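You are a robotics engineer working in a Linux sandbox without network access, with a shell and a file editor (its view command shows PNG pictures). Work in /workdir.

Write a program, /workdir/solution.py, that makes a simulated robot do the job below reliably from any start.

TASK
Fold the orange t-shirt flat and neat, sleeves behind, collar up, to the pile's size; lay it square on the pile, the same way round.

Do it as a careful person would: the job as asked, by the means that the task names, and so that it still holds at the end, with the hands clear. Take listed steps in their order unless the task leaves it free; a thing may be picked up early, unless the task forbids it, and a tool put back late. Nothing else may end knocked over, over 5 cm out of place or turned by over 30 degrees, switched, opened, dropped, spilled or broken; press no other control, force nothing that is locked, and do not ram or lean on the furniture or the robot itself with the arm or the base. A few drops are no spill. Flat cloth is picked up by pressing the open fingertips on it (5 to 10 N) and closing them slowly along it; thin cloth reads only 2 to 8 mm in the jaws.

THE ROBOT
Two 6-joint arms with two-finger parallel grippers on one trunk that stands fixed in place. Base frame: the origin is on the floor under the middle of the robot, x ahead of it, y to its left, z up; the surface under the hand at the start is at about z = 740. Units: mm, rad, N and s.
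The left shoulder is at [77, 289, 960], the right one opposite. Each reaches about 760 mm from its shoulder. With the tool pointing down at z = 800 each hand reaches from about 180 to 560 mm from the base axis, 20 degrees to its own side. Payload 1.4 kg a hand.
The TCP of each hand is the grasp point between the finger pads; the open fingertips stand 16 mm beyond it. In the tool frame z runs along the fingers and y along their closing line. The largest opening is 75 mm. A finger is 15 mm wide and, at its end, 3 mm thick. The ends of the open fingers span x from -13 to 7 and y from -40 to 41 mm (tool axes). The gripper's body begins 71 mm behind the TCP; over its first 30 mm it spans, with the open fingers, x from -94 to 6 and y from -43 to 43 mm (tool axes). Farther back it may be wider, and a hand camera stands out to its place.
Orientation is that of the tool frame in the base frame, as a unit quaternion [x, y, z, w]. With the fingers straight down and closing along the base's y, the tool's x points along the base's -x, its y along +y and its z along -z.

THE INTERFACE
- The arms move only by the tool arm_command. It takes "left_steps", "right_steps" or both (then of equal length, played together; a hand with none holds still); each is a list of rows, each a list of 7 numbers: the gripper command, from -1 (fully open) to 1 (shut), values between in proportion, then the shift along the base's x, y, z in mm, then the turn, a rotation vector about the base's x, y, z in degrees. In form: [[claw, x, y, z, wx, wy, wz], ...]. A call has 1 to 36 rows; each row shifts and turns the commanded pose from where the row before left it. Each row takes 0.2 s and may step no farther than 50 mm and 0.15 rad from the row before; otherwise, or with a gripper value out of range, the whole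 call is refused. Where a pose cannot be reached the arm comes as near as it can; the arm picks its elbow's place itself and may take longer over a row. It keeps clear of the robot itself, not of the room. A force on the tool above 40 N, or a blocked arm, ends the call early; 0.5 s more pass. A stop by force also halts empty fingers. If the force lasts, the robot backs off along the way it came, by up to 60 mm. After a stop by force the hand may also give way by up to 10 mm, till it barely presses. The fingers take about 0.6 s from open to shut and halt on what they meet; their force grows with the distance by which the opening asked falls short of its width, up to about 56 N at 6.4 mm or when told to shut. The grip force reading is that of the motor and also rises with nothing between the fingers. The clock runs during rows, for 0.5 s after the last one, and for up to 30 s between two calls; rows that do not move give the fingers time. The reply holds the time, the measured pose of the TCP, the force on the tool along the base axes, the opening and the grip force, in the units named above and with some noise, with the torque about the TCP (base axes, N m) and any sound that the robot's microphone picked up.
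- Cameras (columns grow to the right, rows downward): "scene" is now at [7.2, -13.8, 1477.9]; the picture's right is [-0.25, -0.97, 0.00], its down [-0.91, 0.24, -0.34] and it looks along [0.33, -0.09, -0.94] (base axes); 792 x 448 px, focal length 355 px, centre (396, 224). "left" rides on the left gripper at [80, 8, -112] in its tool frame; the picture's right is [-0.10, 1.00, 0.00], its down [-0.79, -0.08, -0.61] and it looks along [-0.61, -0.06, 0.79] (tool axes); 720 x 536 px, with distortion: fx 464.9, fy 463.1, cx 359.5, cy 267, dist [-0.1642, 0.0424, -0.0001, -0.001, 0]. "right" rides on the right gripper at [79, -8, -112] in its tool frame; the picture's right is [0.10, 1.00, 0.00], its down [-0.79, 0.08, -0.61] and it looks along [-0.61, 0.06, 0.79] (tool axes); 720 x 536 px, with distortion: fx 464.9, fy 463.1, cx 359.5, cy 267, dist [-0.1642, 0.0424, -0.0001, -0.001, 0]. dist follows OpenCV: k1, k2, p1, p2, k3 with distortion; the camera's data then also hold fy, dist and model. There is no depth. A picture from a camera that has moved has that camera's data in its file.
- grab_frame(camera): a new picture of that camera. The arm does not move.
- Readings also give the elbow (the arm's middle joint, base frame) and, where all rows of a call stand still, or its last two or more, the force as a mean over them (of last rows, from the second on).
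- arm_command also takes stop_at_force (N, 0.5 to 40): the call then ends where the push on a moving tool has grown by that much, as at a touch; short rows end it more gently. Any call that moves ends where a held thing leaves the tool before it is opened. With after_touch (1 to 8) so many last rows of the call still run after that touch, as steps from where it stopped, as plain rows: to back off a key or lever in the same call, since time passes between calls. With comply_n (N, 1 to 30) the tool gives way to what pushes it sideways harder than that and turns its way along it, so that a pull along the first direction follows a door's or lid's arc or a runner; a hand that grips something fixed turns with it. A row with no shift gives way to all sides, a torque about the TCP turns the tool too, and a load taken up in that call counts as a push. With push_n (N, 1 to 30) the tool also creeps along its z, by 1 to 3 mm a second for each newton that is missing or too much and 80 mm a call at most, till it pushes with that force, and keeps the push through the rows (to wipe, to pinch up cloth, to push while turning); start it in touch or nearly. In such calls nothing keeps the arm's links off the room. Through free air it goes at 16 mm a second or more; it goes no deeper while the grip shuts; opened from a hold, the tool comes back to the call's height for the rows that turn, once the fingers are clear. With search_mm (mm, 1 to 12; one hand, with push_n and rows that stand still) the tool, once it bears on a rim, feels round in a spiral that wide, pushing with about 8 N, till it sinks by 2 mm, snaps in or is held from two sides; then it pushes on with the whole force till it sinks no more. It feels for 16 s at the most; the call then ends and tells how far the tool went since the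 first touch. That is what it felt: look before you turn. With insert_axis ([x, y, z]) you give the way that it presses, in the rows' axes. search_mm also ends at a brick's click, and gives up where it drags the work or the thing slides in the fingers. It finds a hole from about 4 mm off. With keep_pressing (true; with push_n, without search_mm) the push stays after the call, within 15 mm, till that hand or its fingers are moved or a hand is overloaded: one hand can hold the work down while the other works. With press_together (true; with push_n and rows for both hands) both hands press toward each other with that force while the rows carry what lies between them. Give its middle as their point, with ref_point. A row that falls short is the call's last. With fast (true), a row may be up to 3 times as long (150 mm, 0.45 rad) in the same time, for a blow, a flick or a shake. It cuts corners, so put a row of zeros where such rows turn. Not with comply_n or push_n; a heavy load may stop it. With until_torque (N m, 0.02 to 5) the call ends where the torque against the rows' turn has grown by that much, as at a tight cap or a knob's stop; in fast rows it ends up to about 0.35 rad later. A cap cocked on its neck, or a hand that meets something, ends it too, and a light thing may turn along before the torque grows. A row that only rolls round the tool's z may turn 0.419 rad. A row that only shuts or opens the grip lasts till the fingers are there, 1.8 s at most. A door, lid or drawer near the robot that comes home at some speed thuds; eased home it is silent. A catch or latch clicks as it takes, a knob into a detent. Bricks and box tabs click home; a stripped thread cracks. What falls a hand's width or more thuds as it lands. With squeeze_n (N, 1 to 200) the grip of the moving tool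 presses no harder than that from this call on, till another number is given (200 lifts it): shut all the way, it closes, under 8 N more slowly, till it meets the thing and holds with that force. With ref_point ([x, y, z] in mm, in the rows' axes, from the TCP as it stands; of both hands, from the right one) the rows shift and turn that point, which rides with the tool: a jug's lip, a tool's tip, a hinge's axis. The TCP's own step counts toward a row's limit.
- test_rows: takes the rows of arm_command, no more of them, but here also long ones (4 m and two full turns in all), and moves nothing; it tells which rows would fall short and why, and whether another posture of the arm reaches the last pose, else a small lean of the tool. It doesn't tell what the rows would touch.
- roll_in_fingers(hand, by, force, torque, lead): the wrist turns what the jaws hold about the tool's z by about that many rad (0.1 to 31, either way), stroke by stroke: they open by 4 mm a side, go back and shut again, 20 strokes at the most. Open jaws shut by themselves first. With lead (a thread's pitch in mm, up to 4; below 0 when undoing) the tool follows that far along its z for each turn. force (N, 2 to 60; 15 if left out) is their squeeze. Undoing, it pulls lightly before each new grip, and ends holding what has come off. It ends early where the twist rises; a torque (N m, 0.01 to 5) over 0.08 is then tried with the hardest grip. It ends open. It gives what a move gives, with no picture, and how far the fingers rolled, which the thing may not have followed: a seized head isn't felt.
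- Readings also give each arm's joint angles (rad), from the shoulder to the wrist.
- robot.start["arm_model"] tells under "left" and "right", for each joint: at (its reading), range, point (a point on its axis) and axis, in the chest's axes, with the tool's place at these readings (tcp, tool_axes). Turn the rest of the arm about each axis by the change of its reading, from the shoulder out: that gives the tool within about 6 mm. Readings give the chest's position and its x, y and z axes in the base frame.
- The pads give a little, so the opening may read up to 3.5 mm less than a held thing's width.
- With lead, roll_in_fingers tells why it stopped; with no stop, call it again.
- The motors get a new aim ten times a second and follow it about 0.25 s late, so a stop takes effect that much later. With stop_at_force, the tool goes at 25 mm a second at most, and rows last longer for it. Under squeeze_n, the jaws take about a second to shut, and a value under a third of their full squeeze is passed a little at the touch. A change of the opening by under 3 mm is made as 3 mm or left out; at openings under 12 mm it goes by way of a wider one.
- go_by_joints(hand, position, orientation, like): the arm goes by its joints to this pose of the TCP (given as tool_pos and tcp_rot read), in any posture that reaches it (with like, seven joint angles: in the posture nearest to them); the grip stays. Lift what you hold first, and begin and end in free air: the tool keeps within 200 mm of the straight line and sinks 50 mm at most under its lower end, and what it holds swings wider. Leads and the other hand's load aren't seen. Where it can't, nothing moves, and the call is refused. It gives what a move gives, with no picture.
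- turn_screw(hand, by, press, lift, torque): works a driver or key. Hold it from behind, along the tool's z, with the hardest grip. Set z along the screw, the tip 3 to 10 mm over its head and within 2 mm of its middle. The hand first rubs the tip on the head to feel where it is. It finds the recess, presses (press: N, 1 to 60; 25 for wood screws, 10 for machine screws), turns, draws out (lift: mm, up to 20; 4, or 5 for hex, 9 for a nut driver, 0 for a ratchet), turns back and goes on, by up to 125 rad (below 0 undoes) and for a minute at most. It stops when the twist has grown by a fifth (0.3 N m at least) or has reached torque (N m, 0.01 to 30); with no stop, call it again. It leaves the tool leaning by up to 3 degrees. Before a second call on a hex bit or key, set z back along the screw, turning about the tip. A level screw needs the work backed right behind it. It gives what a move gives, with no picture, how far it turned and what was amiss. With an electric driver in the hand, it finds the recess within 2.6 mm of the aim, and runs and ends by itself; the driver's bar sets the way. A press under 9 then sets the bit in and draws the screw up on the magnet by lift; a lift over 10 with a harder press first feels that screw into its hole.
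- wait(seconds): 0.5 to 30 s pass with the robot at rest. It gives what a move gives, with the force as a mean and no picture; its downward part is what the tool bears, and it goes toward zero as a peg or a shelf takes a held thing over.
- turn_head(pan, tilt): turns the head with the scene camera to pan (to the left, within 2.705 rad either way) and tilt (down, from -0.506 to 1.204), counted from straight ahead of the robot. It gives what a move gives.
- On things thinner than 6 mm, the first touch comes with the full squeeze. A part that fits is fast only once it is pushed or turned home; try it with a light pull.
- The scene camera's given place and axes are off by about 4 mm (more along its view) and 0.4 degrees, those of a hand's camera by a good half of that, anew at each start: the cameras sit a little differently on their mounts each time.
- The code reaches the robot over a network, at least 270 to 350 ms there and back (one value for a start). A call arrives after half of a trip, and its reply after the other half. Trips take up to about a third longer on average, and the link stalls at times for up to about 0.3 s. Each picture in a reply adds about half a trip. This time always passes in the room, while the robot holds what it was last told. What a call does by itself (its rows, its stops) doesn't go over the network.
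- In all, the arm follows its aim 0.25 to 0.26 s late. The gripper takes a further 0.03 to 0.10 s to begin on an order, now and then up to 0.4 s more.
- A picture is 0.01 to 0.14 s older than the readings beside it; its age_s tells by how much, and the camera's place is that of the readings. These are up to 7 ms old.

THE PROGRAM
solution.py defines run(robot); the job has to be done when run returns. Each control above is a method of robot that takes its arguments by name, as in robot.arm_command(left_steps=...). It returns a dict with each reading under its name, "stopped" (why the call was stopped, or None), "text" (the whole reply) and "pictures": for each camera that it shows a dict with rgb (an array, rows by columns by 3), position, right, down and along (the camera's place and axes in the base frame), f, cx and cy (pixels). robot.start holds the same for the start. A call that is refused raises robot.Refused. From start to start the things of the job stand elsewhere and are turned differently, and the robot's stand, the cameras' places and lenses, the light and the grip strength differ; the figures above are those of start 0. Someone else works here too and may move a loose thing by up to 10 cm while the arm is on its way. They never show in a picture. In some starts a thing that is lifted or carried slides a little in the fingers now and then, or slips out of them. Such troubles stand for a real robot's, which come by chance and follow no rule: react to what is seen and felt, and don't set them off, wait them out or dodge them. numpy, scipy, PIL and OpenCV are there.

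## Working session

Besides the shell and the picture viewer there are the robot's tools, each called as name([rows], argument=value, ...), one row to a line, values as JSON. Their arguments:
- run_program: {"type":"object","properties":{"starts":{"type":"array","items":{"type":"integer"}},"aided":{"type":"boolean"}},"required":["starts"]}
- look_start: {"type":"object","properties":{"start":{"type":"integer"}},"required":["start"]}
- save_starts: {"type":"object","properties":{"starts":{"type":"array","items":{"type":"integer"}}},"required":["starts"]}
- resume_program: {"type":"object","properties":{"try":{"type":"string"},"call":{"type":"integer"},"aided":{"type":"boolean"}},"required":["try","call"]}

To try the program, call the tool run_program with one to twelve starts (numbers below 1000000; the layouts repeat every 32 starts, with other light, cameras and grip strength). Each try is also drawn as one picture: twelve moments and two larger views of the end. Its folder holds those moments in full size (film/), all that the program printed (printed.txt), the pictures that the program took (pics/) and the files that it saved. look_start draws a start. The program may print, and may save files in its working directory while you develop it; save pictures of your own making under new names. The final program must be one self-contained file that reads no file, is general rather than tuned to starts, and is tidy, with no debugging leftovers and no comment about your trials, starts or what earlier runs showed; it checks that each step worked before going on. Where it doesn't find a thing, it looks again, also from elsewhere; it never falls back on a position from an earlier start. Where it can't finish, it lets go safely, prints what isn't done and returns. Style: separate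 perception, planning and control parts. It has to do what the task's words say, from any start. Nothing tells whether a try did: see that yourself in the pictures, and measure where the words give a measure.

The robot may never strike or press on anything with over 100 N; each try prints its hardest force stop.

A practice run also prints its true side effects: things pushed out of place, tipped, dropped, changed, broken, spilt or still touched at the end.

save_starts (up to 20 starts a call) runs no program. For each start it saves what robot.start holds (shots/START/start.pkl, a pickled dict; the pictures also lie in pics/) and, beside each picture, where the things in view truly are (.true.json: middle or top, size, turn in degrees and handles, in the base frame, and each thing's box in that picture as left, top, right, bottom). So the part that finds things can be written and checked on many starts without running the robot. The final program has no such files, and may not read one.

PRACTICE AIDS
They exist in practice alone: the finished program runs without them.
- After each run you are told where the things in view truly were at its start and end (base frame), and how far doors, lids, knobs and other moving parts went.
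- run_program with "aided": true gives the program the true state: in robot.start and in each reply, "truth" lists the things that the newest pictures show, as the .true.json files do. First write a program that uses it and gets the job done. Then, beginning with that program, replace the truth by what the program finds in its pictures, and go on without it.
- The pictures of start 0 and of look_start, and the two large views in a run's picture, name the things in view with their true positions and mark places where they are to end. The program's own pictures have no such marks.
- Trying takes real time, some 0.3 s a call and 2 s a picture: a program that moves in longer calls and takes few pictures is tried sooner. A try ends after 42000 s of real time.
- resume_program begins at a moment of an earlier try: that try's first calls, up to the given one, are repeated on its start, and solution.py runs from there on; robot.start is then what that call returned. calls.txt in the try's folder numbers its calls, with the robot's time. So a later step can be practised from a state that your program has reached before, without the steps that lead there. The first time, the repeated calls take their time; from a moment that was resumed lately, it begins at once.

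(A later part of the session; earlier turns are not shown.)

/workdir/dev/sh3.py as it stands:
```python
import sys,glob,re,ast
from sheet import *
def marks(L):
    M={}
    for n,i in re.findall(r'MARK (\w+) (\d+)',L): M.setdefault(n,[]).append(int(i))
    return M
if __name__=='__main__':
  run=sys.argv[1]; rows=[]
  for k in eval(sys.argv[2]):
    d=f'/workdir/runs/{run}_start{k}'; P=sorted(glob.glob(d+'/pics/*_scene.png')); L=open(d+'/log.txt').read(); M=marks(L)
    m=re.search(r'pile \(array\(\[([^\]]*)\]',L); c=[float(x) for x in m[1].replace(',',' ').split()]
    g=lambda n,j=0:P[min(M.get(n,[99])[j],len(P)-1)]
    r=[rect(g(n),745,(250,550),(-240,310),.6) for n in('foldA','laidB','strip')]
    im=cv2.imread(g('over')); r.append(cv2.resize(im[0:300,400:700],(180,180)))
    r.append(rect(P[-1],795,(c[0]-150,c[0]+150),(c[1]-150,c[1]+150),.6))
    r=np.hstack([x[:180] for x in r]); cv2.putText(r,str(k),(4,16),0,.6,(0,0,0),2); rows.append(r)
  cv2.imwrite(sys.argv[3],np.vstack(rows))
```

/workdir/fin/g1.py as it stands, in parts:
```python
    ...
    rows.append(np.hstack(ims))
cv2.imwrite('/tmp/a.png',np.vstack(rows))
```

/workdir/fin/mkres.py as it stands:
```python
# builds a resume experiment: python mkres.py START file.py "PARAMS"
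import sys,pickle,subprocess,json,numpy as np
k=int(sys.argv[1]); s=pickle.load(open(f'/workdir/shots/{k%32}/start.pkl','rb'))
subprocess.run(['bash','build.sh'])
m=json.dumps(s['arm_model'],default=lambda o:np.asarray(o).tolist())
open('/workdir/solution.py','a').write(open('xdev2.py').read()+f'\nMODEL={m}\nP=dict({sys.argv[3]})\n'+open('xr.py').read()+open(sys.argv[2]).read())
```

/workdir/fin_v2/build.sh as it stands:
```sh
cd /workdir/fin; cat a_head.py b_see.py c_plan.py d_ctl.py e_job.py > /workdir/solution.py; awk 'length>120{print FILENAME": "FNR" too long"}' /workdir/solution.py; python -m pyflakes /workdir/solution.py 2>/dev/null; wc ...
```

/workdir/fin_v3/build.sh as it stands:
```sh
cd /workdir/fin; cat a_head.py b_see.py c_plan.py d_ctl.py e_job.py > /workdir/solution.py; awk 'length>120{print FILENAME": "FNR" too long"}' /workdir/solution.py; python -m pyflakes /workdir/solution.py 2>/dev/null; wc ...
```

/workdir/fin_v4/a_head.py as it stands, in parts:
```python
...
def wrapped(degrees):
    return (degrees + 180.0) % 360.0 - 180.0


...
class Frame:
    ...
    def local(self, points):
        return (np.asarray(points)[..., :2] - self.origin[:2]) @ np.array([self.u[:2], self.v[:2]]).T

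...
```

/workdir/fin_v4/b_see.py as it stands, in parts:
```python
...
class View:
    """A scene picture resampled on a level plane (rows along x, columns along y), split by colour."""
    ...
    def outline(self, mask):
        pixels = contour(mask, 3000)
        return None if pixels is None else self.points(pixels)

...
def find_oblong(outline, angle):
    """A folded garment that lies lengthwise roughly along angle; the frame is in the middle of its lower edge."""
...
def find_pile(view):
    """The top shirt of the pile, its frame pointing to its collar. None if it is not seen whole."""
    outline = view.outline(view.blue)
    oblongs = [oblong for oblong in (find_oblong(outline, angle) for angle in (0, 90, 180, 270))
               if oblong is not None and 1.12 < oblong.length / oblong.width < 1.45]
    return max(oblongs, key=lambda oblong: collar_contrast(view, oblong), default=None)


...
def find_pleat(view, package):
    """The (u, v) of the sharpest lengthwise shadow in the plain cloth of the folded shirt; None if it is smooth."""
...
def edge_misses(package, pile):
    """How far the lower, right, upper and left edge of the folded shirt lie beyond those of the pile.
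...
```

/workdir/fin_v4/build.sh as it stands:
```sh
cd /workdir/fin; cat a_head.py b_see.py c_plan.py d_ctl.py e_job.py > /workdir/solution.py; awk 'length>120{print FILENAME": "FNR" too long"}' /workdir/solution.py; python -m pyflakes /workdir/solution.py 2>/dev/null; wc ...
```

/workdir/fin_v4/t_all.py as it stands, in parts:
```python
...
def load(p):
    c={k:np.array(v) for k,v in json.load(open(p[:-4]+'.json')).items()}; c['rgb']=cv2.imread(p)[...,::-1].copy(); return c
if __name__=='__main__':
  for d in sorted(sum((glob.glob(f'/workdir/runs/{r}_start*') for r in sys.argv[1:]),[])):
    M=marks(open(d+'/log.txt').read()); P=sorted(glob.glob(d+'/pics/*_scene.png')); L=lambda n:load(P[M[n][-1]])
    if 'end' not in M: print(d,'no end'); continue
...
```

resume_program(try="028_start15", call=37)

```text
start 15: the program crashed; ended at 74 s after 0 calls; force stops 0; side effects: none; picture: runs/029_start15/film.png
truly, at the start (base frame, mm): orange t-shirt middle [501.0, 125.0, 742.0], its own corners (two of the hem, then the upper outer ends) [[269.0, 290.0, 742.0], [271.0, -43.0, 742.0], [618.0, -127.0, 743.0], [614.0, 378.0, 743.0]], the middle of its top edge [704.0, 126.0, 742.0], 100% lying open; folded blue t-shirt middle [437.0, -388.0, 771.0], turned -96.0 degrees; folded white t-shirt middle [436.0, -390.0, 750.0], turned -98.0 degrees
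truly, at the end (base frame, mm): orange t-shirt middle [409.0, 48.0, 747.0], its own corners (two of the hem, then the upper outer ends) [[393.0, -175.0, 742.0], [409.0, -183.0, 741.0], [358.0, 166.0, 748.0], [474.0, 168.0, 741.0]], the middle of its top edge [420.0, 243.0, 742.0], 49% lying open; folded blue t-shirt middle [437.0, -388.0, 771.0], turned -96.0 degrees; folded white t-shirt middle [436.0, -390.0, 750.0], turned -98.0 degrees
88, in _run_code
          ~~~~~~~~~~~~~~^^^^^^^^^^^^^^^
  File "<frozen runpy>", line 294, in run_path
  File "<frozen runpy>", line 98, in _run_module_code
  File "<frozen runpy>", line 88, in _run_code
  File "solution.py", line 1154, in <module>
    MODEL={"left": {"at": [0.25342, 0.19652, 0.0, 1.72089, 1.22313, 1.5797, 0.25045], "range": [[-2.58309, 3.01942], [-1.53589, 2.05949], [0.0, 0.0], [0.03491, 3.05433], [-1.53589, 1.53589], [0.03491, 3.10669], [-2.05949, 2.05949]], "point": [[60.0, 300.0, -40.9], [79.4, 295.0, 0.0], [79.4, 295.0, 0.0], [129.2, 282.0, 258.9], [372.0, 219.2, 232.1], [410.4, 209.3, 158.2], [372.3, 219.5, 122.8]], "axis": [[0.0, 0.0, -1.0], [0.2506, 0.9681, 0.0], [0.0, 0.0, 0.0], [0.2506, 0.9681, 0.0], [0.2506, 0.9681, 0.0], [0.9681, -0.2506, 0.0012], [-0.0034, -0.0084, 1.0]], "slides": [false, false, false, false, false, false, false], "tcp": [328.7, 220.7, -8.3], "tool_axes": [[-1.0, 0.0029, -0.0034], [0.0029, 1.0, 0.0084], [0.0034, 0.0084, -1.0]]}, "right": {"at": [0.73915, 0.23579, 0.0, 1.46154, 1.41965, 1.5776, 0.73513], "range": [[-2.58309, 3.01942], [-1.53589, 2.05949], [0.0, 0.0], [0.03491, 3.05433], [-1.53589, 1.53589], [0.03491, 3.10669], [-2.05949, 2.05949]], "point": [[60.0, -300.0, -40.9], [74.8, -286.5, 0.0], [74.8, -286.5, 0.0], [120.4, -245.0, 256.7], [305.6, -76.1, 285.3], [336.1, -48.3, 212.3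], [307.7, -74.5, 176.0]], "axis": [[0.0, 0.0, 1.0], [-0.6736, 0.7391, 0.0], [0.0, 0.0, 0.0], [-0.6736, 0.7391, 0.0], [-0.6736, 0.7391, 0.0], [-0.7388, -0.6734, -0.0245], [0.0227, 0.0115, -0.9997]], "slides": [false, false, false, false, false, false, false], "tcp": [266.7, -73.2, 44.0], "tool_axes": [[-0.9997, -0.0037, -0.0227], [-0.004, 0.9999, 0.0114], [0.0227, 0.0115, -0.9997]]}}
                                                                                                                                                                                                                                                                                                                                                                                                                                                                                                                                                                                               ^^^^^
NameError: name 'false' is not defined. Did you mean: 'False'?
```

```bash
cd /workdir/fin; sed -i "s/^m=json.dumps(\(.*\))$/m=repr(json.loads(json.dumps(\1)))/" mkres.py; grep -n "^m=" mkres.py; python mkres.py 15 xl.py "lean=36,dv=-10"; cd /tmp && python -c "import runpy;print('run' in runpy.run_path('/workdir/solution.py'))"
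```

```text
5:m=repr(json.loads(json.dumps(s['arm_model'],default=lambda o:np.asarray(o).tolist())))
1124 /workdir/solution.py
True
```

resume_program(try="028_start15", call=37)

```text
start 15: the program ran to its end; ended at 113 s after 22 calls; force stops 0; side effects: none; picture: runs/030_start15/film.png
truly, at the start (base frame, mm): orange t-shirt middle [501.0, 125.0, 742.0], its own corners (two of the hem, then the upper outer ends) [[269.0, 290.0, 742.0], [271.0, -43.0, 742.0], [618.0, -127.0, 743.0], [614.0, 378.0, 743.0]], the middle of its top edge [704.0, 126.0, 742.0], 100% lying open; folded blue t-shirt middle [437.0, -388.0, 771.0], turned -96.0 degrees; folded white t-shirt middle [436.0, -390.0, 750.0], turned -98.0 degrees
truly, at the end (base frame, mm): orange t-shirt middle [447.0, -385.0, 793.0], its own corners (two of the hem, then the upper outer ends) [[548.0, -412.0, 783.0], [509.0, -406.0, 798.0], [505.0, -369.0, 798.0], [556.0, -302.0, 741.0]], the middle of its top edge [539.0, -424.0, 784.0], 31% lying open; folded blue t-shirt middle [437.0, -388.0, 771.0], turned -96.0 degrees; folded white t-shirt middle [436.0, -390.0, 750.0], turned -98.0 degrees
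```

```bash
cd /workdir/fin; cat > rv.py <<'E'
import sys,glob,cv2,numpy as np
rows=[]
for d in sys.argv[1:]:
    ims=[]
    for p in sorted(glob.glob(f'/workdir/runs/{d}/pics/*.png')):
        im=cv2.imread(p)
        if 'scene' in p: im=im[0:330,250:650]
        im=cv2.resize(im,(int(im.shape[1]*230/im.shape[0]),230),interpolation=cv2.INTER_AREA); cv2.putText(im,p.split('/')[-1][:-4],(4,14),0,.5,(0,0,255),1); ims.append(im)
    ims=ims[-8:] if len(sys.argv)==2 else ims[-6:]
    rows+= [np.hstack(ims[:4]),np.hstack(ims[4:])] if len(sys.argv)==2 else [np.hstack(ims)]
W=max(r.shape[1] for r in rows); cv2.imwrite('/tmp/a.png',np.vstack([np.pad(r,((0,0),(0,W-r.shape[1]),(0,0))) for r in rows]))
E
python rv.py 030_start15; cut -c1-140 ../runs/030_start15/log.txt
```

```text
snap 1 see_pile<lay_on_pile<run []
snap 2 see_strip<lay_on_pile<run []
t=81.6 hover<sight(14)  | r [367.  32. 783.] F[-5. -4.  2.] w71.7
snap 3 has_moved<expect_still<sight []
hand 1 sight<pick_up<lay_on_pile
strip [ 86. -85.] bias {'left': array([0., 0.]), 'right': array([-8.,  0.])} tool z [ 59.  -2. -81.] v [-100.    4.    0.]
t=84.8 hover<pinch(6)  | r [423.  29. 780.] F[1. 1. 3.] w71.7
t=86.7 pinch<pick_up(5)  | r [431.  37. 751.] F[-4. -4.  8.] w71.4
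t=90.0 pinch<pick_up(12)  | r [434.  38. 751.] F[-3. -4.  7.] w7.0
hand 2 pick_up<lay_on_pile<run
snap 4 pick_up<lay_on_pile<run []
t=94.1 pick_up<lay_on_pile(11)  | r [ 437.   51. 1036.] F[ -8. -11.  -8.] w6.7
hand 3 pick_up<lay_on_pile<run
t=98.5 bring_over_pile<lay_on_pile(15)  | r [ 644. -415. 1035.] F[-15.  -2.  -8.] w3.8
snap 5 has_moved<bring_over_pile<lay_on_pile []
t=103.2 lay_on_pile<run(16)  | r [ 370. -385.  820.] F[4. 0. 1.] w3.8
snap 6 lay_on_pile<run<<module> []
t=105.0 lay_on_pile<run(2)  | r [ 352. -379.  804.] F[ 6.  0. -1.] w3.8
t=107.6 release<lay_on_pile(8)  | r [ 314. -377.  899.] F[ 1. -1. -4.] w35.8
t=112.0 park<lay_on_pile(18)  | r [ 222. -493.  952.] F[ 3. -1.  0.] w35.8
snap 7 run<<module><_run_code []
```

View /tmp/a.png

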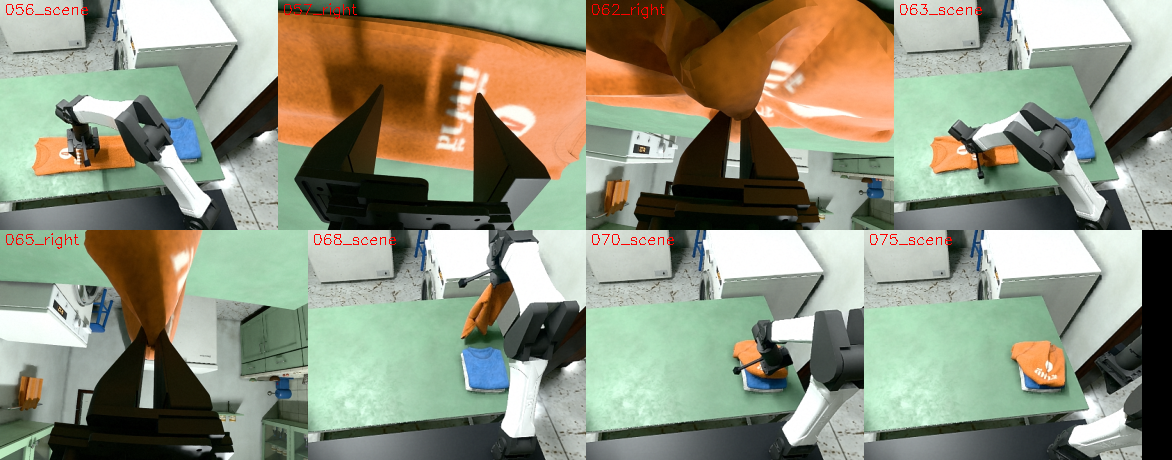

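```bash
cd /workdir/fin; python mkres.py 15 xl.py "lean=30,dv=4"
```

```text
1124 /workdir/solution.py
```

resume_program(try="028_start15", call=37)

```text
start 15: the program ran to its end; ended at 113 s after 22 calls; force stops 0; side effects: none; picture: runs/031_start15/film.png
truly, at the start (base frame, mm): orange t-shirt middle [501.0, 125.0, 742.0], its own corners (two of the hem, then the upper outer ends) [[269.0, 290.0, 742.0], [271.0, -43.0, 742.0], [618.0, -127.0, 743.0], [614.0, 378.0, 743.0]], the middle of its top edge [704.0, 126.0, 742.0], 100% lying open; folded blue t-shirt middle [437.0, -388.0, 771.0], turned -96.0 degrees; folded white t-shirt middle [436.0, -390.0, 750.0], turned -98.0 degrees
truly, at the end (base frame, mm): orange t-shirt middle [422.0, -383.0, 798.0], its own corners (two of the hem, then the upper outer ends) [[494.0, -352.0, 795.0], [499.0, -403.0, 791.0], [527.0, -384.0, 783.0], [480.0, -440.0, 788.0]], the middle of its top edge [520.0, -425.0, 787.0], 24% lying open; folded blue t-shirt middle [437.0, -388.0, 771.0], turned -96.0 degrees; folded white t-shirt middle [436.0, -390.0, 750.0], turned -98.0 degrees
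```

```bash
cd /workdir/fin; python rv.py 031_start15; cut -c1-140 ../runs/031_start15/log.txt | grep -v snap
```

```text
t=81.6 hover<sight(14)  | r [368.  31. 784.] F[-3. -2.  2.] w71.7
hand 1 sight<pick_up<lay_on_pile
strip [ 86. -85.] bias {'left': array([0., 0.]), 'right': array([-8.,  0.])} tool z [ 50.  -2. -87.] v [-100.    4.    0.]
t=84.6 hover<pinch(5)  | r [408.  29. 777.] F[-1. -3.  4.] w71.7
t=86.4 pinch<pick_up(5)  | r [416.  38. 750.] F[-2. -2.  8.] w71.4
t=89.7 pinch<pick_up(12)  | r [421.  42. 750.] F[-2. -2.  8.] w6.7
hand 2 pick_up<lay_on_pile<run
t=93.8 pick_up<lay_on_pile(11)  | r [ 423.   55. 1035.] F[ -8. -12.  -8.] w4.2
hand 3 pick_up<lay_on_pile<run
t=98.4 bring_over_pile<lay_on_pile(16)  | r [ 642. -416. 1035.] F[-14.  -0.  -8.] w3.8
t=103.0 lay_on_pile<run(16)  | r [ 369. -385.  820.] F[ 6.  1. -1.] w3.8
t=105.0 lay_on_pile<run(3)  | r [ 332. -381.  805.] F[ 6.  0. -1.] w3.8
t=107.4 release<lay_on_pile(8)  | r [ 293. -378.  900.] F[-0. -1. -3.] w35.8
t=111.9 park<lay_on_pile(18)  | r [ 222. -492.  952.] F[ 4. -4.  2.] w35.8
```

View /tmp/a.png

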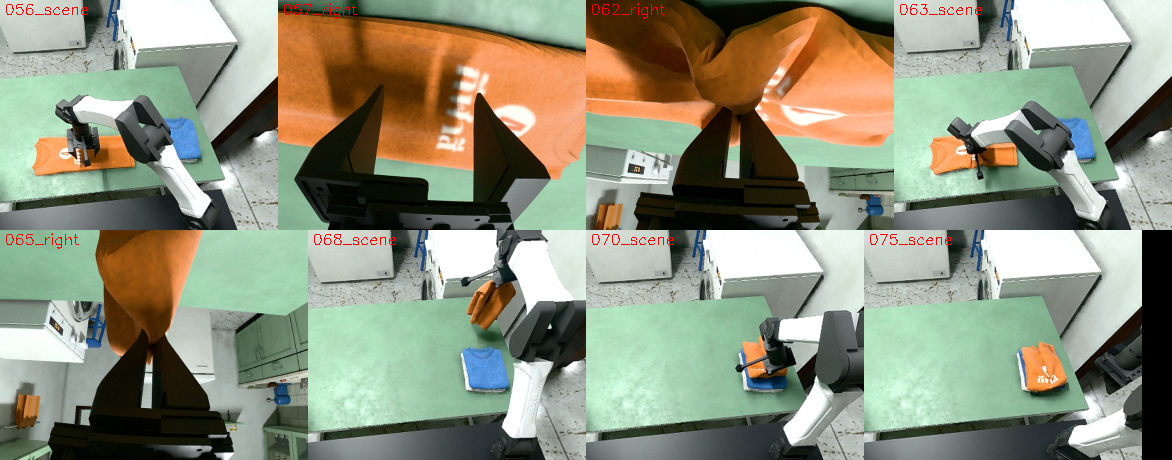

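```bash
cd /workdir/fin; cat > fill2.py <<'E'
from t_all import *
for r in sys.argv[1:]:
  for d in sorted(glob.glob(f'/workdir/runs/{r}_start*')):
    P=sorted(glob.glob(d+'/pics/*_scene.png')); pile=find_pile(View(load(P[1]),34)); v=View(load(P[-1]),56); ob=find_oblong(v.outline(v.orange),pile.frame.angle)
    own=ob.frame.local(ob.outline).astype('f4'); A=cv2.contourArea(own); pw=pile.frame.local(ob.outline)
    print(d[14:],'fill %.2f  in pile axes %.2f'%(A/np.prod(np.ptp(own,axis=0)),A/np.prod(np.ptp(pw,axis=0))),'angle %.0f'%wrapped(ob.frame.angle-pile.frame.angle),np.round(edge_misses(ob,pile)),find_pleat(v,ob))
E
bash build.sh; python fill2.py 026 027 028
```

```text
1124 /workdir/solution.py
026_start67 fill 0.83  in pile axes 0.83 angle 6 [-27. -25.  15.  17.] None
026_start72 fill 0.75  in pile axes 0.74 angle -3 [ 1. 22. 11.  5.] None
026_start77 fill 0.82  in pile axes 0.82 angle 6 [ 1. -6.  6. 18.] None
026_start78 fill 0.82  in pile axes 0.82 angle -1 [10.  7. -4. 12.] None
026_start81 fill 0.82  in pile axes 0.83 angle 1 [-1.  8. -3. -1.] None
026_start82 fill 0.80  in pile axes 0.81 angle 4 [ 5. -4. -3. 11.] None
026_start86 fill 0.82  in pile axes 0.81 angle 5 [ -5. -22.   9.  17.] None
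026_start87 fill 0.85  in pile axes 0.84 angle 1 [ -8. -22.   4.  10.] (np.float64(69.06516235959823), np.float64(46.0))
026_start89 fill 0.80  in pile axes 0.81 angle 2 [-3. 10.  3.  1.] None
026_start94 fill 0.83  in pile axes 0.85 angle 4 [ 3. -7. -6. 12.] None
026_start98 fill 0.84  in pile axes 0.82 angle -5 [  4.  14.  -0. -14.] None
026_start99 fill 0.81  in pile axes 0.82 angle 2 [-47. -16.  39.  14.] None
027_start100 fill 0.80  in pile axes 0.80 angle -0 [1. 6. 7. 7.] None
027_start101 fill 0.81  in pile axes 0.80 angle -2 [12. -8. -3. 10.] None
027_start102 fill 0.70  in pile axes 0.70 angle -3 [ 2. 10. 14. 39.] (np.float64(112.63796586108916), np.float64(-34.0))
027_start103 fill 0.87  in pile axes 0.86 angle 3 [ -2. -17.   3.  11.] None
027_start104 fill 0.85  in pile axes 0.84 angle -1 [ -8.   8.  10. -10.] None
027_start105 fill 0.81  in pile axes 0.80 angle -4 [ 8. 15.  3. -8.] None
027_start106 fill 0.81  in pile axes 0.79 angle -5 [4. 6. 6. 8.] None
027_start107 fill 0.84  in pile axes 0.84 angle -0 [ -8.  10.   7. -17.] None
027_start108 fill 0.81  in pile axes 0.80 angle -3 [13.  4. -7.  9.] None
027_start109 fill 0.79  in pile axes 0.80 angle 2 [ 6.  8. -1.  2.] None
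027_start110 fill 0.67  in pile axes 0.65 angle -22 [23. -5.  4. 32.] None
027_start131 fill 0.82  in pile axes 0.82 angle 1 [-19.  -6.   9.   2.] None
028_start1 fill 0.75  in pile axes 0.82 angle -9 [ 7. -6.  1.  5.] None
028_start10 fill 0.68  in pile axes 0.68 angle 1 [17. -5. 14. 35.] (np.float64(163.07283586215675), np.float64(44.0))
028_start12 fill 0.71  in pile axes 0.75 angle -11 [-2. 31.  9. 31.] (np.float64(57.58448716848357), np.float64(-58.0))
028_start15 fill 0.77  in pile axes 0.74 angle 5 [18.  4.  5. 19.] (np.float64(92.15663879436826), np.float64(-48.0))
028_start21 fill 0.66  in pile axes 0.62 angle 8 [ 1. -4. 10. 26.] (np.float64(145.6884967045119), np.float64(-24.0))
028_start24 fill 0.76  in pile axes 0.75 angle -2 [ 2.  8.  2. 37.] (np.float64(86.8082630482561), np.float64(-28.0))
028_start27 fill 0.82  in pile axes 0.82 angle -1 [6. 7. 4. 5.] None
028_start28 fill 0.79  in pile axes 0.79 angle -10 [12.  7.  6. 30.] (np.float64(137.08367616020644), np.float64(34.0))
028_start29 fill 0.66  in pile axes 0.64 angle 4 [38. -1. 14. 27.] (np.float64(131.16135382709064), np.float64(-42.0))
028_start4 fill 0.75  in pile axes 0.77 angle -8 [4. 6. 4. 9.] (np.float64(158.40800230395578), np.float64(-50.0))
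028_start5 fill 0.73  in pile axes 0.72 angle -15 [15. 19. -0.  5.] None
028_start7 fill 0.67  in pile axes 0.66 angle -20 [24. 28. 12. 18.] (np.float64(144.16921902101677), np.float64(-28.0))
```

```bash
cd /workdir/dev; cat ../runs/026_start99/printed.txt ../runs/026_start67/printed.txt ../runs/026_start86/printed.txt; python sh4.py "[('026',k,-1,795) for k in (67,72,77,78,81,82,86,87,89,94,98,99)]" /tmp/s2.png
```

```text
Not done: the shirt does not lie neatly on the pile: against the pile its length differs by 2 mm, its width by 7 mm, its edges by up to 44 mm and its direction by 2 degrees
The shirt is folded and lies on the pile: against the pile its length differs by -2 mm, its width by 3 mm, its edges by up to 22 mm and its direction by 5 degrees
The shirt is folded and lies on the pile: against the pile its length differs by 14 mm, its width by 5 mm, its edges by up to 22 mm and its direction by 5 degrees
```

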